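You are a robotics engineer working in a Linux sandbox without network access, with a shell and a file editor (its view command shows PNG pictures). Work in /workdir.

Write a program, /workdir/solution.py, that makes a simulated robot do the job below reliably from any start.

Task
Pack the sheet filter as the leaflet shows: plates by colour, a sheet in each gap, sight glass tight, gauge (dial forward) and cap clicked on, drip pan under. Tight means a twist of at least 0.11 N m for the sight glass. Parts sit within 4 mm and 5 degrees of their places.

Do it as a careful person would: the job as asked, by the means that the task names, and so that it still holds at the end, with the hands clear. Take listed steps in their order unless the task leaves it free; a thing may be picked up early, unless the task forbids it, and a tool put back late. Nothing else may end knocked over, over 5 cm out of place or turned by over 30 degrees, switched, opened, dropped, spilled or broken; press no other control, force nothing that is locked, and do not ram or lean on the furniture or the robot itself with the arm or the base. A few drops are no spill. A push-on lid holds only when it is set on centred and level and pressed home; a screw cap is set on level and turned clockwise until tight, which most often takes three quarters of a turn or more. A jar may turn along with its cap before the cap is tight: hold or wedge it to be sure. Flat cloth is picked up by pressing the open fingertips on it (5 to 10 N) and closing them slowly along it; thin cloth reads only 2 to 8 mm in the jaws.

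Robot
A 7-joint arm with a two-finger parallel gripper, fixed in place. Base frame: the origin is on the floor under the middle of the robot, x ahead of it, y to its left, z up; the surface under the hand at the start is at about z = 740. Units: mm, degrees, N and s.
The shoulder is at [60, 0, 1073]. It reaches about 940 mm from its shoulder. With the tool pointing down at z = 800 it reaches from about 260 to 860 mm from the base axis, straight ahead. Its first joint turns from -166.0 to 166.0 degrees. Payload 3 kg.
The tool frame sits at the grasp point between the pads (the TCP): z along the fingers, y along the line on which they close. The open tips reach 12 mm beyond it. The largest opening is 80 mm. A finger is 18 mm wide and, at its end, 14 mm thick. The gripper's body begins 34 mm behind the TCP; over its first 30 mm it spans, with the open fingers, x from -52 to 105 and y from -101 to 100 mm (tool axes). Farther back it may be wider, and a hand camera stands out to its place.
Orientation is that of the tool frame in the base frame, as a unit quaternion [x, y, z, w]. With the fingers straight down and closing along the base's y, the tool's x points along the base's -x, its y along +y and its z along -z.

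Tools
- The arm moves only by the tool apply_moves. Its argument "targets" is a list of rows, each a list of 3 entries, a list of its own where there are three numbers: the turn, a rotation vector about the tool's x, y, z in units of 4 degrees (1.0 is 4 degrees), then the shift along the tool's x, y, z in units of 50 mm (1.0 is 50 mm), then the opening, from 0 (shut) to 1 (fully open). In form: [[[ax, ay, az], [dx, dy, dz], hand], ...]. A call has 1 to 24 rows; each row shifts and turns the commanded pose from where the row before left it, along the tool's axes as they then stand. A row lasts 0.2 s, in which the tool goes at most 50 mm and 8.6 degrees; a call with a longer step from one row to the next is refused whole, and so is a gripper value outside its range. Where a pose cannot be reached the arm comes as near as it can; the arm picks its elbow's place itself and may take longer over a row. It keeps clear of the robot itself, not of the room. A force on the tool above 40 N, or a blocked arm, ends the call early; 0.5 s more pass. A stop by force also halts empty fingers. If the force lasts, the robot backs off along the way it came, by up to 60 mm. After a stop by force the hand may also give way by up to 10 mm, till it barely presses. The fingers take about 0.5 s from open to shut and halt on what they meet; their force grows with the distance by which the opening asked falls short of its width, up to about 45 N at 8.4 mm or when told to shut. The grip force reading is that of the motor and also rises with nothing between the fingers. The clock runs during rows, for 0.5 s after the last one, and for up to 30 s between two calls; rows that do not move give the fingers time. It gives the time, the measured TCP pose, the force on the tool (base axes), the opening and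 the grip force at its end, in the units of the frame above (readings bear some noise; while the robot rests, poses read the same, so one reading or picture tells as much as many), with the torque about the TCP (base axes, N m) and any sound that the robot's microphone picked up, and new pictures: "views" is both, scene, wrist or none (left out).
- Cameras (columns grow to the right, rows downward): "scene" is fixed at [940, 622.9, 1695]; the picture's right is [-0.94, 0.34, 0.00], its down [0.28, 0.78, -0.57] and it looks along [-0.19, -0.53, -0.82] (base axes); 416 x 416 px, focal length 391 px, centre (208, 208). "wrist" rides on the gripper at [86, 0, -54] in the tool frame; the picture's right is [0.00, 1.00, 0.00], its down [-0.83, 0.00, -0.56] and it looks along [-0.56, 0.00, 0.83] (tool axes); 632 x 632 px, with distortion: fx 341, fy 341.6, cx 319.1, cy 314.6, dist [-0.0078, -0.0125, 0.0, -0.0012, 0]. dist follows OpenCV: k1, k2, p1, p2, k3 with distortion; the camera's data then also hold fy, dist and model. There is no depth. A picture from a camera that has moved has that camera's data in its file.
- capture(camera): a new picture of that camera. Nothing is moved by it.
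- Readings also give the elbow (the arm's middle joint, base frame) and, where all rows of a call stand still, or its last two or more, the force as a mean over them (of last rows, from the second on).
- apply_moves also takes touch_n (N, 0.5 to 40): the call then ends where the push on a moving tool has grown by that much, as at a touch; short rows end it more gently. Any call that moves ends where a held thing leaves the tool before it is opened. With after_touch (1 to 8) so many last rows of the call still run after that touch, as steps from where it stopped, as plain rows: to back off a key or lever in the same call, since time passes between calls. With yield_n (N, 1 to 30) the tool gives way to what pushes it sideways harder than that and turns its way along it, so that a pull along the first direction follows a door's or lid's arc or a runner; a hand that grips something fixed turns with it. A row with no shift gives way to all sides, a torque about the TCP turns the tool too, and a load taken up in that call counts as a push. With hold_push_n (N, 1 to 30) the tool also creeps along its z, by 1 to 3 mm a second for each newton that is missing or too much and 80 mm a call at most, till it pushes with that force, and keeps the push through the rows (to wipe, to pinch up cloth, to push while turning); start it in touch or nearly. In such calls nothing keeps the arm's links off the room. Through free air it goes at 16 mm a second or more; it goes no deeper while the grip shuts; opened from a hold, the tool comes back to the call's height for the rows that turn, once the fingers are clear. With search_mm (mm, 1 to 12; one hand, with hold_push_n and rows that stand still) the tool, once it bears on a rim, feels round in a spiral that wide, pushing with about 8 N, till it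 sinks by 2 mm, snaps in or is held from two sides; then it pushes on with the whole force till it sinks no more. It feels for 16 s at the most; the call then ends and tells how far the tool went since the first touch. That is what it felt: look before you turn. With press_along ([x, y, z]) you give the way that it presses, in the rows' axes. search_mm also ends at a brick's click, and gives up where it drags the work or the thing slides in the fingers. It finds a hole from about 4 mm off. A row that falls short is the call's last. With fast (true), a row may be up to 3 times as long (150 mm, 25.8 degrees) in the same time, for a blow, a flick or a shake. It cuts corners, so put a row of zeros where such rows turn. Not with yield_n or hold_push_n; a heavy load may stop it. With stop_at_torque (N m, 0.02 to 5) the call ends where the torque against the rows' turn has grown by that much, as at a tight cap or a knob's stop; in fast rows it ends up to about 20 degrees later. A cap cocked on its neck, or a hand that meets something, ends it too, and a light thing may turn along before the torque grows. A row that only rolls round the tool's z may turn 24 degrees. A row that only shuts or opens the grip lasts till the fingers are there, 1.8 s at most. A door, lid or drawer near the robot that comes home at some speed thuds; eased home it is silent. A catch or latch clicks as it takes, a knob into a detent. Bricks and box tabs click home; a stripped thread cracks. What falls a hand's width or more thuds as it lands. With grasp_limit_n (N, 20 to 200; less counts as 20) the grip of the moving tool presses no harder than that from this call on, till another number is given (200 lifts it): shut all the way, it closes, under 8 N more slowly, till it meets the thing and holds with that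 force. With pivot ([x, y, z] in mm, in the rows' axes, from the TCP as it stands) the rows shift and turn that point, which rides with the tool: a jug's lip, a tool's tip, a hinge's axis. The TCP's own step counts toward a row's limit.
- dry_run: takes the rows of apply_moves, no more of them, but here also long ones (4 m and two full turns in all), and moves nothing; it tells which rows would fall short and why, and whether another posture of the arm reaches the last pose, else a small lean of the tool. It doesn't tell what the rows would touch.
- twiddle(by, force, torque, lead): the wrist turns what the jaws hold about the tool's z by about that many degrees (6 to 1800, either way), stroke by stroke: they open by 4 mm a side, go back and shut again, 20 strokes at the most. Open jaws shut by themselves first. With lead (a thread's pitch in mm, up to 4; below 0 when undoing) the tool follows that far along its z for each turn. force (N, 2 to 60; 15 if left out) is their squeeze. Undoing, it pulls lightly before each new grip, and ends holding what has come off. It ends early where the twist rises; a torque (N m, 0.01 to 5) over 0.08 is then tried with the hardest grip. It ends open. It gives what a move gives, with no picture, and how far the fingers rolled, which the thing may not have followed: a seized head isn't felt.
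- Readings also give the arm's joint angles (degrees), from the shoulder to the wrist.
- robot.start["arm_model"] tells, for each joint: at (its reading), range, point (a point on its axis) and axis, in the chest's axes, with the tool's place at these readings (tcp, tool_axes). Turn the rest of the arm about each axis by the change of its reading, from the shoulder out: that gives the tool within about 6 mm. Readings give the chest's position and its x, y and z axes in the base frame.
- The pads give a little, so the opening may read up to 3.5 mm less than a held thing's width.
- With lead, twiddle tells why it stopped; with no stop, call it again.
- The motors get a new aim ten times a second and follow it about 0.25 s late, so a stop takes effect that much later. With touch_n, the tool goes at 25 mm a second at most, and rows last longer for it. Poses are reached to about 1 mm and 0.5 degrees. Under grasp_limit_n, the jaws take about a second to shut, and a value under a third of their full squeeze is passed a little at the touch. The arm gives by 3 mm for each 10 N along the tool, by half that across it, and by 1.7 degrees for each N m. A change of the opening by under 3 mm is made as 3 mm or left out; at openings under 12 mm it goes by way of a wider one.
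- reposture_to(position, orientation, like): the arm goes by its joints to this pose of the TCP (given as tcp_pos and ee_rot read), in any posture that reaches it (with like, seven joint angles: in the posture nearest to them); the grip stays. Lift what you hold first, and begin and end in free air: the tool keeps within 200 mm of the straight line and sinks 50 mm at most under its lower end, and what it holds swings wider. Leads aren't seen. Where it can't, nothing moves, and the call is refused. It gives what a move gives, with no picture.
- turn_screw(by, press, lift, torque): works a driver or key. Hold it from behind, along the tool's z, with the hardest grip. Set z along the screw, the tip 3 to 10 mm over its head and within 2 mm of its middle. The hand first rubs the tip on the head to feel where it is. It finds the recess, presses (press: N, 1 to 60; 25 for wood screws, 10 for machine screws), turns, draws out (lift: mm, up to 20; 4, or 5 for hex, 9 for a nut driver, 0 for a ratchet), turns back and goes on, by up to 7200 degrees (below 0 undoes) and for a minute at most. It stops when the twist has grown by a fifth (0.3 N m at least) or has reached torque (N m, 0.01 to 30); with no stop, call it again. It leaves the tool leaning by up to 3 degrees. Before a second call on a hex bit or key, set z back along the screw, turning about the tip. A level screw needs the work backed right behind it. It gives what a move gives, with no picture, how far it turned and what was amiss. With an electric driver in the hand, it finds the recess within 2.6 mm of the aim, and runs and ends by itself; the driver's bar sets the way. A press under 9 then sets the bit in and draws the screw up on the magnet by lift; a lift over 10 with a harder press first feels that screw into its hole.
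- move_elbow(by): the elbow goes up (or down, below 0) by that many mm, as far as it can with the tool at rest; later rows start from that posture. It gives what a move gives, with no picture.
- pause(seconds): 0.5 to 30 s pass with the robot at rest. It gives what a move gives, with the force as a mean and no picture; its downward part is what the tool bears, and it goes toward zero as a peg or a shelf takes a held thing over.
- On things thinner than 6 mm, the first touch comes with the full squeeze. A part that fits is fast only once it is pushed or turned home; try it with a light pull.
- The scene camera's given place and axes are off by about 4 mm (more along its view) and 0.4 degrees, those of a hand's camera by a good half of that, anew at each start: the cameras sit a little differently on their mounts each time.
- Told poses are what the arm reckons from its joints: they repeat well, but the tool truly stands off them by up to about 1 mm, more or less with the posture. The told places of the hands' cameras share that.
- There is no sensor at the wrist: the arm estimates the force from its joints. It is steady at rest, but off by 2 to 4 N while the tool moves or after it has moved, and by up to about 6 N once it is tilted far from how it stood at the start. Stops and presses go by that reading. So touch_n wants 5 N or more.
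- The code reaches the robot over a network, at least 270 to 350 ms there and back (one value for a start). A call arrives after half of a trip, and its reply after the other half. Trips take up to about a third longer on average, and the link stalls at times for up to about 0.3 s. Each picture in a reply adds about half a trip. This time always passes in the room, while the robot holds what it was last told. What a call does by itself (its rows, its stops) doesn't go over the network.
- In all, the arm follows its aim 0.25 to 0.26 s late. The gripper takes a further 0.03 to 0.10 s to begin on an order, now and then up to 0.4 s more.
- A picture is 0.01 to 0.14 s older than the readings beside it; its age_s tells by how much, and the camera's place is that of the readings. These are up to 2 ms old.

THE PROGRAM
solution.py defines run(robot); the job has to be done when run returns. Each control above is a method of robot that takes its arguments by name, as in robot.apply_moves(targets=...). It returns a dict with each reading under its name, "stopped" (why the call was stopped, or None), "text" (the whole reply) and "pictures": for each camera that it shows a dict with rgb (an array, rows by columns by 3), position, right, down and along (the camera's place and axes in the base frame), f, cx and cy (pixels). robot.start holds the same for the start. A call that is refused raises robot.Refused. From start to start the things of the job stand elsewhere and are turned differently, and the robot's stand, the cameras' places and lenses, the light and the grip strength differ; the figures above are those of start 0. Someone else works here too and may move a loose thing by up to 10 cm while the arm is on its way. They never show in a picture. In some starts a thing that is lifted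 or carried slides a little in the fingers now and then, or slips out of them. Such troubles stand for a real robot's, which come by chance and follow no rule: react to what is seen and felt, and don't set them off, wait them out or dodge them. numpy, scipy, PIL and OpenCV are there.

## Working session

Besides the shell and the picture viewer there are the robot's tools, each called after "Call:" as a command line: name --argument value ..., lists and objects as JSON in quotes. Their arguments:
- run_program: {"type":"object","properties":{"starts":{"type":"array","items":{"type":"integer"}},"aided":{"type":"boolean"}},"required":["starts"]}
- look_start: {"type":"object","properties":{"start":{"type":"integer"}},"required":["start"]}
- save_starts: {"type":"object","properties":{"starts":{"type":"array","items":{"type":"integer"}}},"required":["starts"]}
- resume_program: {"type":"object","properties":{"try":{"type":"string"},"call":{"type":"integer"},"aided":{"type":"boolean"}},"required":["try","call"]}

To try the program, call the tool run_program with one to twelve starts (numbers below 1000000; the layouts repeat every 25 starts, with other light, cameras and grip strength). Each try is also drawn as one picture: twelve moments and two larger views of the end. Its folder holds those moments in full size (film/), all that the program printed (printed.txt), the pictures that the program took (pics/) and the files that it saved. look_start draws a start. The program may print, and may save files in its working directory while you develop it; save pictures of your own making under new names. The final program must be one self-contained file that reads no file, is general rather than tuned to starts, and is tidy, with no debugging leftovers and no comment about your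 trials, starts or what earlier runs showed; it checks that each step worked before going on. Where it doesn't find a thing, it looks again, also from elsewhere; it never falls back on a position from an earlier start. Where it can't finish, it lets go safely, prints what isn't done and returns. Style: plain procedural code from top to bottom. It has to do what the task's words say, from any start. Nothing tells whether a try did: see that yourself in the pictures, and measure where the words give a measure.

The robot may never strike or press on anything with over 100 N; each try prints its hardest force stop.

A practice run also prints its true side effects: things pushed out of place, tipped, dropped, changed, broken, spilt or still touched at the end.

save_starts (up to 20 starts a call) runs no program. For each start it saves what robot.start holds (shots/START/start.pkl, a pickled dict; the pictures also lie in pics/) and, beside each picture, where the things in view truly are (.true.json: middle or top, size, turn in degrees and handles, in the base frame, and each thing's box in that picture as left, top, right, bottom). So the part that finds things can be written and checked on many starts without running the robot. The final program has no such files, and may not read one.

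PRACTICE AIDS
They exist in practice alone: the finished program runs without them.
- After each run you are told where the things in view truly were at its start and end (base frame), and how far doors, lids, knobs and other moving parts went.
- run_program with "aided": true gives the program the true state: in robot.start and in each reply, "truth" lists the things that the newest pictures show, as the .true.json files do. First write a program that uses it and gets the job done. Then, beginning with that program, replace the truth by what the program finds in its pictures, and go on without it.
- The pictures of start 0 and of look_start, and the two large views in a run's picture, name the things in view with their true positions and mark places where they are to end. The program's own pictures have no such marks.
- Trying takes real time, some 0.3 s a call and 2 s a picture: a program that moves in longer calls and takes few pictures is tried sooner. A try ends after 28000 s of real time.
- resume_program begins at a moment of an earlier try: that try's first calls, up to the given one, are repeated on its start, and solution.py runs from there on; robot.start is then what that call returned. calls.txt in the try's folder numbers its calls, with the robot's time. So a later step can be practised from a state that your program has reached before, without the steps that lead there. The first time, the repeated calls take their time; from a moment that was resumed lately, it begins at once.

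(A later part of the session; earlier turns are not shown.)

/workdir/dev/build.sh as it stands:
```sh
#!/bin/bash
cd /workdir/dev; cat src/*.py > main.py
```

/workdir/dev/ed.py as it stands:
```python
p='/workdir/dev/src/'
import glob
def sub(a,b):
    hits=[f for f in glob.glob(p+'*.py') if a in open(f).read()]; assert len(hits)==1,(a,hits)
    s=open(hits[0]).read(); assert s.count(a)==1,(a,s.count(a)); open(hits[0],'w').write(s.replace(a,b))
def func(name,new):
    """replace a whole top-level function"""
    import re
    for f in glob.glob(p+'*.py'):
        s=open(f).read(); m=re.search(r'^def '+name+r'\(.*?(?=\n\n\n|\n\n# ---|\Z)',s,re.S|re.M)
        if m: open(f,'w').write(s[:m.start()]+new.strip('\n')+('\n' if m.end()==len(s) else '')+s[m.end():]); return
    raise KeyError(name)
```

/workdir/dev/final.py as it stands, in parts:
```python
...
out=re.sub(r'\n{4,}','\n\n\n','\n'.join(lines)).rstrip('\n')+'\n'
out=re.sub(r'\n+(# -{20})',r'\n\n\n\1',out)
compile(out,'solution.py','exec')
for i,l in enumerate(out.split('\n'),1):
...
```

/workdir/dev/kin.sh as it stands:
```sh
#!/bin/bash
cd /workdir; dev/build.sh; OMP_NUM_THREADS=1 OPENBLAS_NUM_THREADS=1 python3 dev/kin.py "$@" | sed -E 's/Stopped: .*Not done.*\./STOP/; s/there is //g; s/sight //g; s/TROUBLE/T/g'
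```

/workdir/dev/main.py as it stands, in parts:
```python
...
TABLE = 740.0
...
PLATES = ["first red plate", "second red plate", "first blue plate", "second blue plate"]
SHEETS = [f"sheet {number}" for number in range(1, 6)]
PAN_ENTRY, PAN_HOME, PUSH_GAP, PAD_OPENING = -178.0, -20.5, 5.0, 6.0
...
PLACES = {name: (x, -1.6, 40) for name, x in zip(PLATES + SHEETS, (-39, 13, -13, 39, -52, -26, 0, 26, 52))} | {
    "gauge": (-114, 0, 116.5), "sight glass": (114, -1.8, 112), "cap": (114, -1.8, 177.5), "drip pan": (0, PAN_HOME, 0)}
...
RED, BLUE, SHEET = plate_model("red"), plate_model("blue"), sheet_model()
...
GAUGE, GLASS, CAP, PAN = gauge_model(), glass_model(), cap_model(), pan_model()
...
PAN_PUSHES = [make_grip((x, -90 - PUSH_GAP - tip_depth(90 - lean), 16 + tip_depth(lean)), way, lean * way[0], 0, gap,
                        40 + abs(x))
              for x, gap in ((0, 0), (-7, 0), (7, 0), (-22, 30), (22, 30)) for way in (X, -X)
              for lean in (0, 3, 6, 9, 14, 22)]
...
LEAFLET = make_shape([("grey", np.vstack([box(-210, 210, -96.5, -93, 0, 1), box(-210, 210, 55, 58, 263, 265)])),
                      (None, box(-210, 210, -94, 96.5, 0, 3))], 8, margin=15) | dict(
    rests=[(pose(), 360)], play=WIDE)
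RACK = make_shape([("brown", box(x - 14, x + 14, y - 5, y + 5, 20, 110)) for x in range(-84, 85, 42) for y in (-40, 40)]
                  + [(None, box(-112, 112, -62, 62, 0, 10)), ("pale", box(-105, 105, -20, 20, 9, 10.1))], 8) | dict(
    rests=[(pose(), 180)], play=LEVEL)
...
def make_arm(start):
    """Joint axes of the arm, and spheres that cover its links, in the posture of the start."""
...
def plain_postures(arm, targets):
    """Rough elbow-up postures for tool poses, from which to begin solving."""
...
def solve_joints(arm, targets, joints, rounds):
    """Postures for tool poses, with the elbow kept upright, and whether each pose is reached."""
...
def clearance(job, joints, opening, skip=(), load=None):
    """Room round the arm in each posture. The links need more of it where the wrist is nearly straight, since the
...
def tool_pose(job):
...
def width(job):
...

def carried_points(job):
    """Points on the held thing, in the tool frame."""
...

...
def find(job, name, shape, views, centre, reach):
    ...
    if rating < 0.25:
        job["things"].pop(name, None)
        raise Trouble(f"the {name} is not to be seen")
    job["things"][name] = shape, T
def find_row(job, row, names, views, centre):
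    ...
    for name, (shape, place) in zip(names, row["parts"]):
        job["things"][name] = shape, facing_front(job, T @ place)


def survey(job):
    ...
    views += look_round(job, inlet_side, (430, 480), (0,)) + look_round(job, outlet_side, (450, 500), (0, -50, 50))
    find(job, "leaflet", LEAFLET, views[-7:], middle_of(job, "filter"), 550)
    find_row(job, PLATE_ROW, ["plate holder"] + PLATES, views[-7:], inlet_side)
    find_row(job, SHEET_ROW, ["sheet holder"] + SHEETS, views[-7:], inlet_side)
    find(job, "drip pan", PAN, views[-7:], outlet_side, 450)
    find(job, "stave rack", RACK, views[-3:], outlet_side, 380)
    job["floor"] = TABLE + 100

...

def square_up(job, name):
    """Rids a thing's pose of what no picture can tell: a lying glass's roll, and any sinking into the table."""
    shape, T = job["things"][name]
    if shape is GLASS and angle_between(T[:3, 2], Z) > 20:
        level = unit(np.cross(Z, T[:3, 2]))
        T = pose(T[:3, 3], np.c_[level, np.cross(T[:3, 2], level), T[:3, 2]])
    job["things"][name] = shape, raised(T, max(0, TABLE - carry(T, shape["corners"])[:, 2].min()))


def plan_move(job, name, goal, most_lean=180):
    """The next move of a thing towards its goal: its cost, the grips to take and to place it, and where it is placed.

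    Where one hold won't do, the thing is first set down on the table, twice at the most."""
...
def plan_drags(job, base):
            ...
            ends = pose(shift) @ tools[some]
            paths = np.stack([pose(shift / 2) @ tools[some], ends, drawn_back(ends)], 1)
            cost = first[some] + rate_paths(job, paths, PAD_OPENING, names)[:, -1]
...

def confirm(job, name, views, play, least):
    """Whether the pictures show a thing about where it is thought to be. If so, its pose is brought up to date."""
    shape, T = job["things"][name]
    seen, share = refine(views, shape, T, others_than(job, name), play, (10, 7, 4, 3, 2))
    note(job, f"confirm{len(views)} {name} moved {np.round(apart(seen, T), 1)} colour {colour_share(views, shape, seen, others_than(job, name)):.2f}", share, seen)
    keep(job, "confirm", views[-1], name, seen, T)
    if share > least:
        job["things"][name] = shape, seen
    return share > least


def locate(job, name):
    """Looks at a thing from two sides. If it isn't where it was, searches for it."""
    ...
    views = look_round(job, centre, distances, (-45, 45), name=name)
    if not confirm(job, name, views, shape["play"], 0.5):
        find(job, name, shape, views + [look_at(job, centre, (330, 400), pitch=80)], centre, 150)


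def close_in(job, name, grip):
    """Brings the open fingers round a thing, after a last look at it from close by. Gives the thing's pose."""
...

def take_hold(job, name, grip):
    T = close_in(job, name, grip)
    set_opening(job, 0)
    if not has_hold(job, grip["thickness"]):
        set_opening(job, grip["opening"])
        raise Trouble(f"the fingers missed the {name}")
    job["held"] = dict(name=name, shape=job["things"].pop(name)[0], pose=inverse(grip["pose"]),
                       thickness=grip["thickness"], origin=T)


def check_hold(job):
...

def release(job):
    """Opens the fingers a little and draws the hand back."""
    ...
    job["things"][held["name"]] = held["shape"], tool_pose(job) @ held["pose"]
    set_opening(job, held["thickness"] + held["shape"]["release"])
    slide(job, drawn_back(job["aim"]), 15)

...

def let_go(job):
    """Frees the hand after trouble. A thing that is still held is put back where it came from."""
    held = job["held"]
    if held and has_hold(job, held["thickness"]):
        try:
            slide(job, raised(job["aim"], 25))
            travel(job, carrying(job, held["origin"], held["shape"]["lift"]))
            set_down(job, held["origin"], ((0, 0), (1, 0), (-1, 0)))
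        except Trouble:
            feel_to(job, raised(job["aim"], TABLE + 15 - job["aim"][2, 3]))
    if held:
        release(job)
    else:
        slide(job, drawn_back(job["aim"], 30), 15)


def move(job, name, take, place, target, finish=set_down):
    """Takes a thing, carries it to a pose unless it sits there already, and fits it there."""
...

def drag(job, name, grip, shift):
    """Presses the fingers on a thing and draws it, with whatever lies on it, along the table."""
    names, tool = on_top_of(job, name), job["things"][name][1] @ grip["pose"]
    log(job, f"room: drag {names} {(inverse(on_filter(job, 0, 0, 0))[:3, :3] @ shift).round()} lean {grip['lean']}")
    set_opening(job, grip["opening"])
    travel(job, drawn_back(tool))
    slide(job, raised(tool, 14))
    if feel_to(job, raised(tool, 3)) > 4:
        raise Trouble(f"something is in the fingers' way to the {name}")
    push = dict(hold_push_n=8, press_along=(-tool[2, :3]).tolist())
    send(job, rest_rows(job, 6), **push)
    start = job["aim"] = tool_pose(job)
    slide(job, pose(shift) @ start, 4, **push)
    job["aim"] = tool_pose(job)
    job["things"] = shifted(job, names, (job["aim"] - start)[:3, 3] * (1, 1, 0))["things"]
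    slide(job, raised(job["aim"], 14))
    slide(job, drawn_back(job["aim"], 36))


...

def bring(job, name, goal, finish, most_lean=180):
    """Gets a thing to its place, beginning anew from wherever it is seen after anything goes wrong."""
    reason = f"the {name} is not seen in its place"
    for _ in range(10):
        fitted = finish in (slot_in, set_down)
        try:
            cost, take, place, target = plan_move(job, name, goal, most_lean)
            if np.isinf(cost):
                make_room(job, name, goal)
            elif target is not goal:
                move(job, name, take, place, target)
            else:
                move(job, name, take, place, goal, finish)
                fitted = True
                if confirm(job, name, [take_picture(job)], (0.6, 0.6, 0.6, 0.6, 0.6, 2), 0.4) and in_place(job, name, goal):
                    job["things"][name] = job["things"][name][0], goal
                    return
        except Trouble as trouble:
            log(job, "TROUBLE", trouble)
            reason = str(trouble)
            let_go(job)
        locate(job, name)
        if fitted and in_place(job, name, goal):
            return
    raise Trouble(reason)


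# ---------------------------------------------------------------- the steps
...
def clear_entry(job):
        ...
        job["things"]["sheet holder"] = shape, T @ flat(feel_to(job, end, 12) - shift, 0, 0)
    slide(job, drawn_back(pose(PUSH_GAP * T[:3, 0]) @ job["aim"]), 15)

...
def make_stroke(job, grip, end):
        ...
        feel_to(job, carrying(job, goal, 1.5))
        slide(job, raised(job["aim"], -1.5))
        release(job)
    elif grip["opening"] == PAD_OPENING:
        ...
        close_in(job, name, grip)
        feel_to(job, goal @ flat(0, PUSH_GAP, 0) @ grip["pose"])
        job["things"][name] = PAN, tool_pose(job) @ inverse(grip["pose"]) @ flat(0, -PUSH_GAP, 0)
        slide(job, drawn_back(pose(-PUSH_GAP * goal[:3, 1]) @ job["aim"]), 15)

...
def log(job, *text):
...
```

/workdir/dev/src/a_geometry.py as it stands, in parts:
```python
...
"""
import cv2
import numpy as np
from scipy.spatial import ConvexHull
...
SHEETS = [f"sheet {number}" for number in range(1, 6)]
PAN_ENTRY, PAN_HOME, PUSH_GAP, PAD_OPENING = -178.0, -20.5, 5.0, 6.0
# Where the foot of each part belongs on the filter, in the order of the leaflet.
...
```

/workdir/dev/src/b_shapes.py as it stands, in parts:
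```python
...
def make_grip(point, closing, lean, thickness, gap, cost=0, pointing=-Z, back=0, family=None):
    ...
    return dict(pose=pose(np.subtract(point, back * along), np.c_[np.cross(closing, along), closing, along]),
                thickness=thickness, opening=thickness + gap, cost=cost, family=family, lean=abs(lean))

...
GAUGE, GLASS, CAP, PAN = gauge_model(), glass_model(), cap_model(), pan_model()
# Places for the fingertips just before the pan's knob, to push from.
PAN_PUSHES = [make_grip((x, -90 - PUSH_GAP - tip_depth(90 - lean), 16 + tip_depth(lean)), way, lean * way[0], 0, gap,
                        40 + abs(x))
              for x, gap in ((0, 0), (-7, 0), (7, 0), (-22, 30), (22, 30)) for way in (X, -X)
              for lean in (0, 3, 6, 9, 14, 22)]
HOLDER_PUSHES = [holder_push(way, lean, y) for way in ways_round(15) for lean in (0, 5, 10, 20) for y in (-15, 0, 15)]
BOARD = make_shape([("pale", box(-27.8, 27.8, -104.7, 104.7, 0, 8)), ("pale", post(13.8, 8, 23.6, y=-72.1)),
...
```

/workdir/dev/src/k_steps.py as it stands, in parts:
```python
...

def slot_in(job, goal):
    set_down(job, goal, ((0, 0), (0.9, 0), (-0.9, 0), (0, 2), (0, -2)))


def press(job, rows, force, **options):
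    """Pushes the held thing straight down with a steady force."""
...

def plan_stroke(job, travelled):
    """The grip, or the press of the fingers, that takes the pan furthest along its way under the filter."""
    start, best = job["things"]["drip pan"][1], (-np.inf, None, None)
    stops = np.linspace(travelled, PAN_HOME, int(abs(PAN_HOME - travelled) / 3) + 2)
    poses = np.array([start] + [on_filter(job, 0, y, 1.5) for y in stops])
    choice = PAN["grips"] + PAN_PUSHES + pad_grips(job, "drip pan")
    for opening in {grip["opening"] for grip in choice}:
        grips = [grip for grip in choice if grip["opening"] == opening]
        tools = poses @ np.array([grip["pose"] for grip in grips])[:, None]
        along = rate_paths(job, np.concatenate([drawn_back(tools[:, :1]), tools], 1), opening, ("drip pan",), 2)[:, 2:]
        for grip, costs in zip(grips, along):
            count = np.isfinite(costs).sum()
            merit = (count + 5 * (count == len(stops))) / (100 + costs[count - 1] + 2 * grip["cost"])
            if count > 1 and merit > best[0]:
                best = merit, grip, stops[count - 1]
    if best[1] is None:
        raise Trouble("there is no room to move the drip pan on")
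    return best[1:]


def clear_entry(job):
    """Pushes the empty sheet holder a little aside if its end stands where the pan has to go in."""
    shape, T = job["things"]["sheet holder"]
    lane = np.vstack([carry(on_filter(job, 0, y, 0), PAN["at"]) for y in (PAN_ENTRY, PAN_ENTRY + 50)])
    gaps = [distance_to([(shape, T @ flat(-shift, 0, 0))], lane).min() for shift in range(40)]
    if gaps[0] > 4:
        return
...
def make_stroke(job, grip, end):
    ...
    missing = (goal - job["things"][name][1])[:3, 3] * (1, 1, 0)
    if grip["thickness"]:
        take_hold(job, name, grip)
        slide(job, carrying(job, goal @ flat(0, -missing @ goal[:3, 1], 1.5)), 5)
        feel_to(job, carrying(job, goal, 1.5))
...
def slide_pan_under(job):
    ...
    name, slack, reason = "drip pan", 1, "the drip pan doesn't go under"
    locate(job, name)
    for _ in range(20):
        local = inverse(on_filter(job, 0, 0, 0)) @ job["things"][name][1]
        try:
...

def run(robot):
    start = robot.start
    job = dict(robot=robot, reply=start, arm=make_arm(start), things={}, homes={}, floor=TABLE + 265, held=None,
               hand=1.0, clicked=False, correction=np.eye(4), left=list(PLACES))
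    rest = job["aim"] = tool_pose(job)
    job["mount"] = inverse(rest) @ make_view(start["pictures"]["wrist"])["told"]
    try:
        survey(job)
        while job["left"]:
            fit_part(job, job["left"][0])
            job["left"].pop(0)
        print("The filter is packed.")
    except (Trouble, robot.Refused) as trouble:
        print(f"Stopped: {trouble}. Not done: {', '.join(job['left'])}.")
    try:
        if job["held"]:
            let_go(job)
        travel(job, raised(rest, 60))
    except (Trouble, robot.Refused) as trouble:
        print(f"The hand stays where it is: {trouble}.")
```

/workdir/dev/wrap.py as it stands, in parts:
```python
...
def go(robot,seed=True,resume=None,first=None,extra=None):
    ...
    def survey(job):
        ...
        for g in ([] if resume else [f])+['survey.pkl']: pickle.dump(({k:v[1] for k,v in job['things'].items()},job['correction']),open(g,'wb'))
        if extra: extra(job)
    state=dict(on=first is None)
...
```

```bash
cd /workdir/dev; python3 - <<'E'
from ed import *
func('confirm','''
def confirm(job, name, views, play, least):
    """Whether the pictures show a thing about where it is thought to be. If so, its pose is brought up to date."""
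    (shape, T), others = job["things"][name], others_than(job, name)
    seen, share = refine(views, shape, T, others, play, (10, 7, 4, 3, 2))
    note(job, f"confirm{len(views)} {name} moved {np.round(apart(seen, T), 1)} colour {colour_share(views, shape, seen, others):.2f}", share, seen)
    keep(job, "confirm", views[-1], name, seen, T)
    if share < least or name in PLATES and colour_share(views, shape, seen, others) < 0.3:
        return False
    job["things"][name] = shape, seen
    return True
''')
sub('''    if not confirm(job, name, views, shape["play"], 0.5):
        find(job, name, shape, views + [look_at(job, centre, (330, 400), pitch=80)], centre, 150)
''','''    if not confirm(job, name, views, shape["play"], 0.55):
        find(job, name, shape, views + [look_at(job, centre, (330, 400), pitch=80)], centre, 150)
    square_up(job, name)
''')
func('square_up','''
def square_up(job, name):
    """Settles what no picture can tell: a lying glass's roll, and which way round a plate or a sheet is. A thing
    that seems to sink into the table is raised."""
    shape, T = job["things"][name]
    if name in PLATES + SHEETS:
        T = facing_front(job, T)
    if shape is GLASS and angle_between(T[:3, 2], Z) > 20:
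        level = unit(np.cross(Z, T[:3, 2]))
        T = pose(T[:3, 3], np.c_[level, np.cross(T[:3, 2], level), T[:3, 2]])
    job["things"][name] = shape, raised(T, max(0, TABLE - carry(T, shape["corners"])[:, 2].min()))
''')
sub('''    locate(job, name)
    square_up(job, name)
    shape, T''','''    locate(job, name)
    shape, T''')
sub('''        job["things"].pop(name, None)
''','')
sub('''        job["things"][name] = shape, facing_front(job, T @ place)
''','''        job["homes"][name] = facing_front(job, T @ place)
        job["things"][name] = shape, job["homes"][name]
''')
sub('''    find(job, "leaflet", LEAFLET, views[-7:], middle_of(job, "filter"), 550)
''','''    with suppress(Trouble):
        find(job, "leaflet", LEAFLET, views[-7:], middle_of(job, "filter"), 550)
''')
sub('''    find(job, "stave rack", RACK, views[-3:], outlet_side, 380)
''','''    with suppress(Trouble):
        find(job, "stave rack", RACK, views[-3:], outlet_side, 380)
''')
sub('''import cv2
''','''from contextlib import suppress

import cv2
''')
sub('''def carried_points(job):''','''def back_off(job):
    """Moves the empty hand a short way, to where it has the most room."""
    here, ways = tool_pose(job), unit(np.mgrid[-1:2, -1:2, -1:2].reshape(3, -1).T)
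    poses = np.array([pose(distance * way) @ here for way in ways for distance in (8, 16, 24, 32)])
    joints, reached = solve_joints(job["arm"], poses, np.tile(job["reply"]["joint angles"], (len(poses), 1)), 14)
    room = np.where(reached, clearance(job, joints, width(job)), -np.inf).reshape(-1, 4)
    merit = np.minimum(room, 20).mean(1) + room.min(1).clip(None, 0) - ways @ here[:3, 2]
    job["aim"] = here
    feel_to(job, poses[4 * merit.argmax() + 3], 15)


def carried_points(job):''')
func('set_down','''
def set_down(job, goal, nudges=((0, 0),), slack=9):
    """Lowers the held thing to a pose. If it meets something on the way, lifts it and tries again a little aside."""
    for x, y in nudges:
        look_in_hand(job)
        aim, lift = goal @ flat(x, y, 0), job["held"]["shape"]["lift"]
        slide(job, carrying(job, aim, lift))
        slide(job, carrying(job, aim, lift - 22))
        left = feel_to(job, carrying(job, aim, -1.5))
        check_hold(job)
        log(job, f"set down left {left:.1f}")
        if left < slack:
            return
        slide(job, carrying(job, aim, lift))
    raise Trouble(f"the {job['held']['name']} doesn't go down")
''')
func('let_go','''
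def let_go(job):
    """Frees the hand after trouble. A thing that is still held is put back where it came from."""
    held = job["held"]
    if held and has_hold(job, held["thickness"]):
        home = job["homes"].get(held["name"], held["origin"])
        try:
            slide(job, raised(job["aim"], 25))
            travel(job, carrying(job, home, held["shape"]["lift"]))
            set_down(job, home, ((0, 0), (1, 0), (-1, 0)))
        except Trouble:
            feel_to(job, raised(job["aim"], TABLE + 15 - job["aim"][2, 3]))
    if held:
        release(job)
    else:
        back_off(job)
''')
func('slot_in','''
def slot_in(job, goal):
    """Lowers a plate or a sheet into its slot. A sheet that is nearly down settles by itself."""
    set_down(job, goal, ((0, 0), (0.9, 0), (-0.9, 0), (0, 2), (0, -2)), 14 if job["held"]["shape"] is SHEET else 5)
''')
func('bring','''
def bring(job, name, goal, finish, most_lean=180):
    """Gets a thing to its place, beginning anew from wherever it is seen after anything goes wrong."""
    reason = f"the {name} is not seen in its place"
    for _ in range(10):
        fitted = finish in (slot_in, set_down)
        try:
            cost, take, place, target = plan_move(job, name, goal, most_lean)
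            if np.isinf(cost):
                make_room(job, name, goal)
            elif target is not goal:
                move(job, name, take, place, target)
            else:
                move(job, name, take, place, goal, finish)
                fitted = True
                if confirm(job, name, [take_picture(job)], (0.6,) * 5 + (2,), 0.4) and in_place(job, name, goal):
                    job["things"][name] = job["things"][name][0], goal
                    return
        except Trouble as trouble:
            log(job, "TROUBLE", trouble)
            reason = str(trouble)
            let_go(job)
        locate(job, name)
        if fitted and in_place(job, name, goal):
            return
    raise Trouble(reason)
''')
func('plan_stroke','''
def plan_stroke(job, travelled):
    """The grip, or the press of the fingers, that takes the pan furthest along its way under the filter, and how far.

    The hand has to be able to draw back anywhere on that way."""
    start, best = job["things"]["drip pan"][1], (-np.inf, None, None)
    stops = np.linspace(travelled, PAN_HOME, int(abs(PAN_HOME - travelled) / 3) + 2)
    poses = np.array([start] + [on_filter(job, 0, y, 1.5) for y in stops])
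    choice = PAN["grips"] + PAN_PUSHES + pad_grips(job, "drip pan")
    for opening in {grip["opening"] for grip in choice}:
        grips = [grip for grip in choice if grip["opening"] == opening]
        tools = poses @ np.array([grip["pose"] for grip in grips])[:, None]
        along = rate_paths(job, tools, opening, ("drip pan",), 2)
        for distance in (17, 34, 50):
            some = np.flatnonzero(np.isfinite(along[:, 2]))
            back = rate_paths(job, drawn_back(tools[some], distance), opening, ("drip pan",), 2)
            along[some] = np.maximum(along[some], back)
        for grip, costs in zip(grips, along[:, 1:]):
            count = np.isfinite(costs).sum()
            merit = (count + 5 * (count == len(stops))) / (100 + costs[count - 1] + 2 * grip["cost"])
            if count > 1 and merit > best[0]:
                best = merit, grip, stops[count - 1]
    if best[1] is None:
        raise Trouble("there is no room to move the drip pan on")
    return best[1:]
''')
func('run','''
def run(robot):
    start = robot.start
    job = dict(robot=robot, reply=start, arm=make_arm(start), things={}, homes={}, floor=TABLE + 265, held=None,
               hand=1.0, clicked=False, correction=np.eye(4), left=list(PLACES))
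    rest = job["aim"] = tool_pose(job)
    job["mount"] = inverse(rest) @ make_view(start["pictures"]["wrist"])["told"]
    try:
        insist(job, survey)
        while job["left"]:
            insist(job, fit_part, job["left"][0])
            job["left"].pop(0)
        print("The filter is packed.")
    except (Trouble, robot.Refused) as trouble:
        print(f"Stopped: {trouble}. Not done: {', '.join(job['left'])}.")
    try:
        if job["held"]:
            let_go(job)
        insist(job, travel, raised(rest, 60))
    except (Trouble, robot.Refused) as trouble:
        print(f"The hand stays where it is: {trouble}.")
''')
sub('''def run(robot):''','''def insist(job, step, *details):
    """Does a step. If it fails, frees the hand and does it once more."""
    try:
        step(job, *details)
    except (Trouble, job["robot"].Refused) as trouble:
        log(job, "TROUBLE again:", trouble)
        let_go(job)
        step(job, *details)


def run(robot):''')
sub('''    if grip["thickness"]:
        take_hold(job, name, grip)
        slide(job, carrying(job, goal @''','''    if grip["thickness"]:
        take_hold(job, name, grip)
        slide(job, carrying(job, goal @''')
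E
sed -i 's/    except (Trouble, job\["robot"\].Refused) as trouble:/    except (Trouble, job["robot"].Refused) as trouble:  # DEVAS/' src/k_steps.py
python3 - <<'E'
s=open('/workdir/dev/final.py').read()
s=s.replace("compile(out","out=out.replace(' as trouble:  # DEVAS',':')\ncompile(out")
open('/workdir/dev/final.py','w').write(s)
s=open('/workdir/dev/wrap.py').read()
s=s.replace("        if extra: extra(job)","        for n in main.PLATES+main.SHEETS: job['homes'].setdefault(n,job['things'][n][1])\n        if extra: extra(job)")
open('/workdir/dev/wrap.py','w').write(s)
E
cd ..; time timeout 570 dev/kin.sh 0,4,7,8,12,14,18,19,22,2 late
```

```text
0: drip pan inf/166; gauge inf/inf; room: drag ['board', 'gauge', 'glass', 'cap'] [-20.  35.   0.] lean 15; glass inf/205; glass inf/127; -154o22; -133o22; -113o22; -71o6.0; room: drag ['drip pan'] [-0. 42.  0.] lean 15; -59o36; -32o0; -20o0 (55s)
4: -98o22; -38o36; -20o36 (41s)
7: gauge inf/inf; room: drag ['board', 'gauge', 'glass', 'cap'] [-10.  39.   0.] lean 8; glass inf/218; glass inf/128; -107o22; -56o36; -20o0 (50s)
8: room: push holder 24 36.0 [[-1.0, 0.0, 0.0], [-0.0, -0.2, -1.0], [115.5, 15.0, 29.4]]; glass inf/212; glass inf/132; -107o6.0; room: drag ['drip pan'] [ 0. 71.  0.] lean 0; -56o36; -20o0 (37s)
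12: -122o22; -56o6.0; room: drag ['drip pan'] [ 0. 65.  0.] lean 4; -20o0 (26s)
14: gauge inf/inf; room: aside glass 35; gauge inf/391; gauge 156/156; -107o22; -38o36; -20o0 (93s)
18: gauge inf/251; -104o22; -38o36; -20o0 (48s)
19: gauge inf/167; glass inf/93; cap inf/inf; room: drag ['board', 'cap'] [-40.  -0.   0.] lean 30; -154o22; -133o22; -113o22; -71o6.0; room: drag ['drip pan'] [-0. 42.  0.] lean 15; -56o36; -32o30; -20o30 (48s)
22: glass inf/253; glass inf/144; -172o22; -157o6.0; room: drag ['drip pan'] [-0. 15.  0.] lean 4; -151o22; -136o6.0; room: drag ['drip pan'] [ 0. 15.  0.] lean 4; -125o6.0; room: drag ['drip pan'] [-0. 12.  0.] lean 4; -116o22; -107o6.0; room: drag ['drip pan'] [0. 9. 0.] lean 0; -77o6.0; room: drag ['drip pan'] [ 0. 30.  0.] lean 15; -56o6.0; room: drag ['drip pan'] [ 0. 21.  0.] lean 8; -44o6.0; room: drag (177s)
2: room: push holder 26 24.0 [[-1.0, -0.3, 0.0], [0.0, -0.2, -1.0], [117.1, 15.0, 29.4]]; glass inf/200; glass inf/131; -74o36; -23o36 (90s)
real	6m2.347s
user	10m51.672s
sys	0m8.452s
```

```bash
cd /workdir; cat > dev/t6.py <<'E'
from opt import *
import time
job=late(int(sys.argv[1])); th=job['things']
for n,S in (('gauge',GAUGE),('sight glass',GLASS),('cap',CAP)): th[n]=S,on_filter(job,*PLACES[n])
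y=PAN_ENTRY; show(job,['sheet holder','leaflet'])
while y<PAN_HOME-1:
    th['drip pan']=PAN,on_filter(job,0,y,0); t=time.time(); g,e=plan_stroke(job,y); t=time.time()-t
    tools=np.array([drawn_back(on_filter(job,0,e+3,1.5)@g['pose'],d) for d in (0,17,34,50)]); q,ok=solve_joints(job['arm'],tools,plain_postures(job['arm'],tools),30)
    per={n:clearance(job|dict(things={n:t},floor=0),q,g['opening']) for n,t in th.items() if n!='drip pan'}; n=min(per,key=lambda n:per[n].min())
    print(round(y),round(e),g['opening'],g['pose'][:3,3].round(),g['pose'][:3,1].round(1),g['lean'],ok.all(),n,per[n].round(),q[0].round(),'%.0fs'%t); y=e
E
OMP_NUM_THREADS=1 python3 dev/t6.py 22
```

```text
robot [-42. 645.] sheet holder [-285.  -40.   17.] y-10 z[0. 0. 1.] leaflet [228. 229. 133.] y-1 z[0. 0. 1.]
-178 -172 22 [-50.  23.  17.] [-1. -0. -0.] 4 True gauge [ 0. 11. 23. 36.] [ -46.   70.    0.   54.    0.   52. -181.] 5s
-172 -157 6.0 [-25.  14.  16.] [-1.  0.  0.] 4 True first red plate [ 3. 12.  1. -1.] [ -44.   68.   -0.   58.   -0.   50. -179.] 5s
-157 -151 22 [-50.   2.  17.] [-1. -0. -0.] 4 True gauge [ 1. 11. 23. 36.] [ -46.   70.    0.   54.    0.   52. -181.] 5s
-151 -136 6.0 [-25.  -7.  16.] [-1.  0.  0.] 4 True first red plate [ 3. 13.  1. -0.] [ -44.   68.   -0.   58.   -0.   50. -179.] 5s
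-136 -125 6.0 [-25. -21.  16.] [-1.  0.  0.] 4 True first red plate [ 4. 14.  3.  2.] [ -44.   69.   -0.   56.   -0.   51. -179.] 5s
-125 -116 22 [-50. -33.  17.] [-1. -0. -0.] 4 True gauge [ 0. 11. 23. 36.] [ -46.   69.    0.   55.    0.   52. -181.] 5s
-116 -107 6.0 [-25. -28.  15.] [-1.   0.3  0. ] 0 True first blue plate [ 9.  9. -0. -0.] [ -44.   69.    0.   55.   -0.   56. -164.] 5s
-107 -77 6.0 [-12. -86.  42.] [-1.  -0.3  0. ] 15 True first blue plate [4. 6. 2. 2.] [ -43.   63.    0.   66.    6.   36. -197.] 4s
-77 -56 6.0 [-12. -92.  41.] [-1.  0.  0.] 8 True first blue plate [10.  2.  1.  1.] [ -43.   63.   -0.   64.   -0.   45. -177.] 4s
-56 -44 6.0 [-12. -92.  40.] [-1.  0.  0.] 0 True first blue plate [4. 2. 2. 3.] [ -43.   66.    0.   56.   -0.   58. -178.] 4s
-44 -32 0 [   0. -104.   28.] [-1. -0. -0.] 0.0 True second red plate [13.  1.  1.  1.] [ -42.   68.    0.   54.   -0.   57. -177.] 3s
-32 -26 0 [   0. -105.   28.] [-1. -0. -0.] 3.0 True second red plate [10.  0.  0.  1.] [ -42.   70.    0.   51.    0.   62. -177.] 3sTraceback (most recent call last):
  File "/workdir/dev/t6.py", line 7, in <module>
    th['drip pan']=PAN,on_filter(job,0,y,0); t=time.time(); g,e=plan_stroke(job,y); t=time.time()-t
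                                                                ~~~~~~~~~~~^^^^^^^
  File "/workdir/dev/main.py", line 1470, in plan_stroke
    raise Trouble("there is no room to move the drip pan on")
main.Trouble: there is no room to move the drip pan on
```

```bash
cd /workdir/dev; python3 - <<'E'
from ed import *
func('drawn_back','''
def drawn_back(tools, distance=50, way=(0, 0, 0)):
    """Tool poses drawn back along the fingers, and a little against the way in which they have moved a thing."""
    return pose(-0.25 * distance * unit(way)) @ tools @ pose(-distance * Z)
''')
sub('''def release(job):''','''def release(job, way=(0, 0, 0)):''')
sub('''    set_opening(job, held["thickness"] + held["shape"]["release"])
    slide(job, drawn_back(job["aim"]), 15)''','''    set_opening(job, held["thickness"] + held["shape"]["release"])
    slide(job, drawn_back(job["aim"], 50, way), 15)''')
sub('''    slide(job, raised(job["aim"], 14))
    slide(job, drawn_back(job["aim"], 36))''','''    clear = drawn_back(job["aim"], 50, shift)
    slide(job, raised(job["aim"], 12))
    job["aim"] = tool_pose(job)
    slide(job, clear, 15)''')
sub('''ends, drawn_back(ends)], 1)''','''ends, drawn_back(ends, 50, shift)], 1)''')
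sub('''        slide(job, raised(job["aim"], -1.5))
        release(job)''','''        slide(job, raised(job["aim"], -1.5))
        release(job, goal[:3, 1])''')
sub('''        slide(job, drawn_back(pose(-PUSH_GAP * goal[:3, 1]) @ job["aim"]), 15)''','''        slide(job, drawn_back(job["aim"], 50, goal[:3, 1]), 15)''')
sub('''    slide(job, drawn_back(pose(PUSH_GAP * T[:3, 0]) @ job["aim"]), 15)''','''    slide(job, drawn_back(job["aim"], 50, -T[:3, 0]), 15)''')
sub('''            back = rate_paths(job, drawn_back(tools[some], distance), opening, ("drip pan",), 2)
            along[some] = np.maximum(along[some], back)''','''            back = np.concatenate([drawn_back(tools[some, :1], distance),
                                   drawn_back(tools[some, 1:], distance, poses[-1, :3, 1])], 1)
            along[some] = np.maximum(along[some], rate_paths(job, back, opening, ("drip pan",), 1))''')
E
./build.sh; cd ..; export OMP_NUM_THREADS=1; (python3 dev/t6.py 22 > /tmp/a.txt 2>&1 &  python3 dev/t6.py 8; python3 dev/t6.py 19; wait; cat /tmp/a.txt) | cut -c1-130
```

```text
robot [-136.  579.] sheet holder [-137. -223.   17.] y-0 z[0. 0. 1.] leaflet [267. 238. 133.] y-1 z[0. 0. 1.]
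-178 -125 6.0 [  0. -14.  15.] [-1.  0.  0.] 0 True cap [ 1. 13. 24. 35.] [  11.   57.   -0.   78.    0.   45. -169.] 9s
-125 -44 6.0 [-12. -92.  41.] [-1.  0.  0.] 4 True first blue plate [ 3. -3. -4. -3.] [  10.   51.   -0.   86.   -1.   39. -169.] 
-44 -20 0 [   0. -105.   29.] [-1. -0. -0.] 6.0 True second red plate [ 7. -0.  0.  1.] [  11.   56.    0.   76.    1.   54. -170.
robot [-135.  628.] sheet holder [-321.    5.   17.] y-34 z[0. 0. 1.] leaflet [260. 188. 133.] y-1 z[0. 0. 1.]
-178 -160 22 [-50.  23.  16.] [-1. -0. -0.] 0 True filter [-1. -1. -1. -1.] [   6.   65.    0.   61.   -0.   53. -174.] 6s
-160 -142 22 [-50. -12.  17.] [-1. -0. -0.] 4 True gauge [-0. 10. 22. 34.] [   6.   67.   -0.   59.   -1.   50. -173.] 5s
-142 -127 22 [-50. -12.  16.] [-1. -0. -0.] 0 True filter [1. 1. 1. 1.] [   6.   66.    0.   60.   -0.   54. -174.] 5s
-127 -113 22 [-50. -26.  16.] [-1. -0. -0.] 0 True filter [1. 1. 1. 1.] [   6.   66.    0.   61.   -0.   54. -174.] 5s
-113 -68 6.0 [-12. -92.  42.] [-1.  -0.3  0. ] 15 True filter [ 1. -0. -1.  2.] [   9.   60.    0.   72.    3.   33. -188.] 5s
-68 -44 6.0 [-12. -92.  41.] [-1.  0.  0.] 4 True first blue plate [ 3. -3. -4. -3.] [   9.   61.   -0.   68.   -1.   48. -170.] 5
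-44 -26 0 [   0. -104.   28.] [-1. -0. -0.] 0.0 True second red plate [10. -4. -5. -5.] [  10.   64.    0.   62.   -0.   54. -170.
-26 -20 0 [   0. -105.   28.] [-1. -0. -0.] 3.0 True first blue plate [ 8. -6. -6. -5.] [  10.   65.    0.   59.    1.   58. -170.
robot [-42. 645.] sheet holder [-285.  -40.   17.] y-10 z[0. 0. 1.] leaflet [228. 229. 133.] y-1 z[0. 0. 1.]
-178 -160 6.0 [-25.  21.  16.] [-1.  0.  0.] 4 True first red plate [ 2. 11. -3. -4.] [ -44.   67.   -0.   60.   -0.   49. -179.] 
-160 -151 22 [-50.   2.  17.] [-1. -0. -0.] 4 True gauge [ 1. 11. 23. 36.] [ -46.   70.    0.   54.    0.   52. -181.] 5s
-151 -133 6.0 [-25.  -7.  16.] [-1.  0.  0.] 4 True first red plate [ 2. 11. -2. -3.] [ -44.   67.   -0.   59.   -0.   49. -179.] 
-133 -125 22 [-50. -26.  17.] [-1. -0. -0.] 4 True gauge [ 1. 11. 24. 36.] [ -46.   70.    0.   53.    0.   52. -181.] 5s
-125 -116 22 [-50. -33.  17.] [-1. -0. -0.] 4 True gauge [ 0. 11. 23. 36.] [ -46.   69.    0.   55.    0.   52. -181.] 5s
-116 -107 6.0 [-25. -21.  15.] [-1.  0.  0.] 0 True first red plate [ 2.  7. -8. -8.] [ -44.   67.    0.   59.   -0.   54. -179.] 
-107 -74 6.0 [-12. -86.  42.] [-1.  -0.3  0. ] 15 True filter [ 1. -0. -1.  2.] [ -43.   63.    0.   67.    6.   36. -197.] 4s
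-74 -50 6.0 [-12. -92.  41.] [-1.  0.  0.] 8 True first blue plate [ 7. -3. -4. -4.] [ -43.   62.   -0.   67.   -0.   44. -177.] 4
-50 -38 6.0 [-12. -92.  40.] [-1.  0.  0.] 0 True first blue plate [ 1. -3. -3. -1.] [ -43.   65.    0.   59.   -0.   56. -178.] 4
-38 -26 0 [  -7. -104.   28.] [-1. -0. -0.] 0.0 True first blue plate [10. -4. -5. -5.] [ -42.   66.    0.   58.   -0.   56. -177.
Traceback (most recent call last):
  File "/workdir/dev/t6.py", line 7, in <module>
    th['drip pan']=PAN,on_filter(job,0,y,0); t=time.time(); g,e=plan_stroke(job,y); t=time.time()-t
                                                                ~~~~~~~~~~~^^^^^^^
  File "/workdir/dev/main.py", line 1474, in plan_stroke
    raise Trouble("there is no room to move the drip pan on")
main.Trouble: there is no room to move the drip pan on
```

```bash
cd /workdir/dev; python3 - <<'E'
from ed import *
func('drawn_back','''
def drawn_back(tools, distance=50, aside=(0, 0, 0)):
    """Tool poses drawn back along the fingers. Any step aside is made on the first 17 mm."""
    back = tools @ pose(-distance * Z)
    back[..., :3, 3] += np.multiply(aside, min(1, distance / 17))
    return back
''')
sub('''cost=cost, family=family, lean=abs(lean))''','''cost=cost, family=family, lean=abs(lean), aside=0 * Z)''')
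sub('''PAN_ENTRY, PAN_HOME, PUSH_GAP, PAD_OPENING = -178.0, -20.5, 5.0, 6.0''','''PAN_ENTRY, PAN_HOME, PAD_OPENING = -178.0, -20.5, 6.0''')
sub('''# Places for the fingertips just before the pan's knob, to push from.
PAN_PUSHES = [make_grip((x, -90 - PUSH_GAP - tip_depth(90 - lean), 16 + tip_depth(lean)), way, lean * way[0], 0, gap,
                        40 + abs(x))
              for x, gap in ((0, 0), (-7, 0), (7, 0), (-22, 30), (22, 30)) for way in (X, -X)
              for lean in (0, 3, 6, 9, 14, 22)]
''','''# Ways to set the fingertips against the front of the pan's knob.
PAN_PUSHES = [make_grip((x, -90.1 - tip_depth(90 - lean), z + tip_depth(lean)), way, lean * way[0], 0, gap, 40 + abs(x))
              for x, gap in ((0, 0), (-7, 0), (7, 0), (-22, 30), (22, 30)) for z in (6, 11, 16) for way in (X, -X)
              for lean in (0, 3, 6, 9, 14, 22)]
''')
func('close_in','''
def come_in(job, name, tool, aside):
    """Feels the way down to a tool pose from a little above it."""
    slide(job, drawn_back(tool, 30, aside))
    if any(aside) and feel_to(job, drawn_back(tool, 17, aside)) > 2.5 or feel_to(job, tool) > 2.5:
        raise Trouble(f"something is in the fingers' way to the {name}")


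def go_out(job, aside):
    tool = job["aim"]
    for distance in (17, 50) if any(aside) else (50,):
        slide(job, drawn_back(tool, distance, aside), 15)


def close_in(job, name, grip):
    """Brings the open fingers round a thing, after a last look at it from close by."""
    set_opening(job, grip["opening"])
    travel(job, drawn_back(job["things"][name][1] @ grip["pose"], 50, grip["aside"]))
    if not confirm(job, name, [take_picture(job)], (3, 3, 0, 0, 0, 3), 0.4):
        raise Trouble(f"the {name} is not where it was")
    come_in(job, name, job["things"][name][1] @ grip["pose"], grip["aside"])
''')
func('take_hold','''
def take_hold(job, name, grip):
    close_in(job, name, grip)
    set_opening(job, 0)
    if not has_hold(job, grip["thickness"]):
        set_opening(job, grip["opening"])
        raise Trouble(f"the fingers missed the {name}")
    shape, T = job["things"].pop(name)
    job["held"] = grip | dict(name=name, shape=shape, pose=inverse(grip["pose"]), origin=T)
''')
sub('''def release(job, way=(0, 0, 0)):''','''def release(job):''')
sub('''    slide(job, drawn_back(job["aim"], 50, way), 15)''','''    go_out(job, held["aside"])''')
func('drag','''
def drag(job, name, grip, shift):
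    """Presses the fingers on a thing and draws it, with whatever lies on it, along the table."""
    names, tool = on_top_of(job, name), job["things"][name][1] @ grip["pose"]
    log(job, f"room: drag {names} {(inverse(on_filter(job, 0, 0, 0))[:3, :3] @ shift).round()} lean {grip['lean']}")
    set_opening(job, grip["opening"])
    travel(job, drawn_back(tool, 50, grip["aside"]))
    come_in(job, name, raised(tool, 3), grip["aside"])
    push = dict(press_along=(-tool[2, :3]).tolist())
    send(job, rest_rows(job, 6), hold_push_n=8, **push)
    start = job["aim"] = tool_pose(job)
    slide(job, pose(shift) @ start, 4, hold_push_n=8, **push)
    send(job, rest_rows(job, 5), hold_push_n=1, **push)
    job["aim"] = tool_pose(job)
    job["things"] = shifted(job, names, (job["aim"] - start)[:3, 3] * (1, 1, 0))["things"]
    slide(job, raised(job["aim"], 3))
    go_out(job, grip["aside"])
''')
sub('''ends, drawn_back(ends, 50, shift)], 1)''','''ends, drawn_back(ends)], 1)''')
sub('''    slide(job, drawn_back(job["aim"], 50, -T[:3, 0]), 15)''','''    go_out(job, 8 * T[:3, 0])''')
func('plan_stroke','''
def plan_stroke(job, travelled):
    """The grip, or the press of the fingers, that takes the pan furthest along its way under the filter, and how far.

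    The hand has to be able to draw back anywhere on that way. As it does so it steps away from the filter, as far as
    the pan's front wall lets it."""
    start, best = job["things"]["drip pan"][1], (-np.inf, None, None)
    stops = np.linspace(travelled, PAN_HOME, int(abs(PAN_HOME - travelled) / 3) + 2)
    poses = np.array([start] + [on_filter(job, 0, y, 1) for y in stops])
    choice = [grip | dict(aside=-(12 if y < -50 else np.clip(y + 28, 0, 12)) * start[:3, 1])
              for grip in PAN["grips"] + PAN_PUSHES + pad_grips(job, "drip pan") for y in [grip["pose"][1, 3]]]
    for opening in {grip["opening"] for grip in choice}:
        grips = [grip for grip in choice if grip["opening"] == opening]
        tools = poses @ np.array([grip["pose"] for grip in grips])[:, None]
        asides = np.array([grip["aside"] for grip in grips])[:, None]
        along = rate_paths(job, tools, opening, ("drip pan",))
        for distance in (8, 17, 34, 50):
            some = np.flatnonzero(np.isfinite(along[:, 2]))
            back = drawn_back(tools[some], distance, asides[some])
            along[some] = np.maximum(along[some], rate_paths(job, back, opening, ("drip pan",)))
        for grip, costs in zip(grips, along[:, 1:]):
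            count = np.isfinite(costs).sum()
            merit = (count + 5 * (count == len(stops))) / (100 + costs[count - 1] + 2 * grip["cost"])
            if count > 1 and merit > best[0]:
                best = merit, grip, stops[count - 1]
    if best[1] is None:
        raise Trouble("there is no room to move the drip pan on")
    return best[1:]
''')
sub('''        release(job, goal[:3, 1])''','''        release(job)''')
sub('''        feel_to(job, goal @ flat(0, PUSH_GAP, 0) @ grip["pose"])
        job["things"][name] = PAN, tool_pose(job) @ inverse(grip["pose"]) @ flat(0, -PUSH_GAP, 0)
        slide(job, drawn_back(job["aim"], 50, goal[:3, 1]), 15)''','''        feel_to(job, goal @ grip["pose"])
        job["things"][name] = PAN, tool_pose(job) @ inverse(grip["pose"])
        go_out(job, grip["aside"])''')
E
./build.sh; cd ..; sed -i "s/drawn_back(on_filter(job,0,e+3,1.5)@g\['pose'\],d)/drawn_back(on_filter(job,0,e+3,1.5)@g['pose'],d,g['aside'])/" dev/t6.py; export OMP_NUM_THREADS=1; (python3 dev/t6.py 22 > /tmp/a.txt 2>&1 &  python3 dev/t6.py 0; python3 dev/t6.py 19; wait; cat /tmp/a.txt) | cut -c1-130
```

```text
robot [-85. 628.] sheet holder [-267. -137.   17.] y-13 z[0. 0. 1.] leaflet [238. 239. 132.] y2 z[0. 0. 1.]
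-178 -160 22 [-50.   9.  17.] [-1. -0. -0.] 4 True gauge [-1. 17. 28. 40.] [   3.   65.   -0.   63.   -0.   48. -177.] 6s
-160 -145 22 [-50.   9.  16.] [-1. -0. -0.] 0 True filter [-2. 10. 10. 10.] [   3.   64.    0.   64.   -0.   52. -177.] 6s
-145 -119 22 [-50. -33.  17.] [-1. -0. -0.] 4 True gauge [-0. 10. 22. 34.] [   3.   65.   -0.   63.   -0.   48. -177.] 6s
-119 -74 6.0 [-12. -86.  42.] [-1.  -0.3  0. ] 15 True filter [ 1.  9. 11. 11.] [   5.   59.    0.   74.    5.   32. -193.] 5s
-74 -41 6.0 [-12. -92.  41.] [-1.  0.  0.] 4 True filter [-1.  9.  9. 10.] [   6.   59.   -0.   71.   -1.   46. -174.] 5s
-41 -23 0 [  -7. -100.   18.] [-1. -0. -0.] 3.0 True filter [-1.  9. 10. 11.] [   6.   64.    0.   64.    0.   56. -174.] 4s
-23 -20 0 [   0. -100.   19.] [-1. -0. -0.] 6.0 True filter [-1. 11. 12. 14.] [   6.   66.    0.   59.    1.   61. -174.] 3s
robot [-135.  628.] sheet holder [-321.    5.   17.] y-34 z[0. 0. 1.] leaflet [260. 188. 133.] y-1 z[0. 0. 1.]
-178 -166 22 [-50.  30.  16.] [-1. -0. -0.] 0 True filter [-2. 10. 10. 10.] [   6.   65.    0.   62.   -0.   53. -174.] 6s
-166 -154 22 [-50.  16.  16.] [-1. -0. -0.] 0 True filter [ 0. 12. 12. 12.] [   6.   66.    0.   61.   -0.   53. -174.] 6s
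-154 -139 22 [-50.   2.  16.] [-1. -0. -0.] 0 True filter [-1. 11. 11. 11.] [   6.   65.    0.   61.   -0.   53. -174.] 6s
-139 -122 22 [-50. -33.  17.] [-1. -0. -0.] 4 True gauge [ 0. 10. 22. 34.] [   6.   67.   -0.   59.   -1.   50. -173.] 6s
-122 -80 6.0 [-12. -80.  42.] [-1.  -0.3  0. ] 15 True filter [ 0.  9. 11. 11.] [   9.   60.    0.   72.    3.   33. -188.] 5s
-80 -47 6.0 [-12. -92.  41.] [-1.  0.  0.] 8 True filter [-0.  9.  9.  8.] [   9.   59.   -0.   72.   -2.   41. -169.] 5s
-47 -26 0 [ -7. -99.  18.] [-1. -0. -0.] 0.0 True filter [0. 8. 8. 8.] [  10.   64.    0.   64.   -0.   52. -170.] 4s
-26 -23 0 [   0. -100.   18.] [-1. -0. -0.] 3.0 True filter [-1.  9. 10. 11.] [  10.   66.    0.   60.    1.   57. -170.] 4s
-23 -20 0 [  -7. -100.   29.] [-1. -0. -0.] 6.0 True filter [-1. 10. 12. 14.] [  10.   66.    0.   56.    1.   63. -171.] 4s
robot [-42. 645.] sheet holder [-285.  -40.   17.] y-10 z[0. 0. 1.] leaflet [228. 229. 133.] y-1 z[0. 0. 1.]
-178 -166 6.0 [-25.  42.  15.] [-1.  0.  0.] 0 True first blue plate [-1. 10.  1.  1.] [ -44.   66.    0.   61.   -0.   53. -179.]
-166 -154 6.0 [-25.  28.  15.] [-1.  0.  0.] 0 True first blue plate [ 1. 11.  3.  3.] [ -44.   66.    0.   60.   -0.   54. -179.]
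-154 -145 6.0 [-25.  21.  15.] [-1.  0.  0.] 0 True first blue plate [-1. 10.  1.  1.] [ -44.   66.    0.   61.   -0.   53. -179.]
-145 -130 6.0 [-25.  -7.  16.] [-1.  0.  0.] 4 True second red plate [ 1. 20. 19. 19.] [ -44.   66.   -0.   61.   -0.   49. -179.]
-130 -122 22 [-50. -26.  17.] [-1. -0. -0.] 4 True gauge [-0. 11. 23. 36.] [ -46.   69.    0.   55.    0.   51. -181.] 5s
-122 -107 6.0 [-25. -21.  15.] [-1.  0.  0.] 0 True first red plate [ 2.  9. -1. -1.] [ -44.   67.    0.   59.   -0.   54. -179.] 
-107 -80 6.0 [-12. -80.  42.] [-1.  -0.3  0. ] 15 True filter [ 0.  9. 11. 11.] [ -43.   63.    0.   67.    6.   36. -197.] 5s
-80 -53 6.0 [-12. -86.  41.] [-1.  0.  0.] 8 True filter [-0.  9.  9.  8.] [ -43.   61.   -0.   68.   -0.   43. -177.] 4s
-53 -41 6.0 [-12. -92.  41.] [-1.  0.  0.] 4 True filter [-1.  9.  9. 10.] [ -43.   62.   -0.   65.   -0.   49. -178.] 4s
-41 -38 6.0 [-12. -92.  40.] [-1.  0.  0.] 0 True filter [ 1. 13. 13. 14.] [ -43.   65.    0.   59.   -0.   56. -178.] 4s
-38 -26 30 [-22. -99.  18.] [-1. -0. -0.] 0.0 True filter [0. 8. 8. 8.] [ -44.   66.    0.   61.   -0.   54. -178.] 4s
-26 -23 0 [   0. -100.   18.] [-1. -0. -0.] 3.0 True filter [-1.  9. 10. 11.] [ -42.   68.    0.   55.    0.   59. -177.] 3s
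Traceback (most recent call last):
  File "/workdir/dev/t6.py", line 7, in <module>
    th['drip pan']=PAN,on_filter(job,0,y,0); t=time.time(); g,e=plan_stroke(job,y); t=time.time()-t
                                                                ~~~~~~~~~~~^^^^^^^
  File "/workdir/dev/main.py", line 1482, in plan_stroke
    raise Trouble("there is no room to move the drip pan on")
main.Trouble: there is no room to move the drip pan on
```

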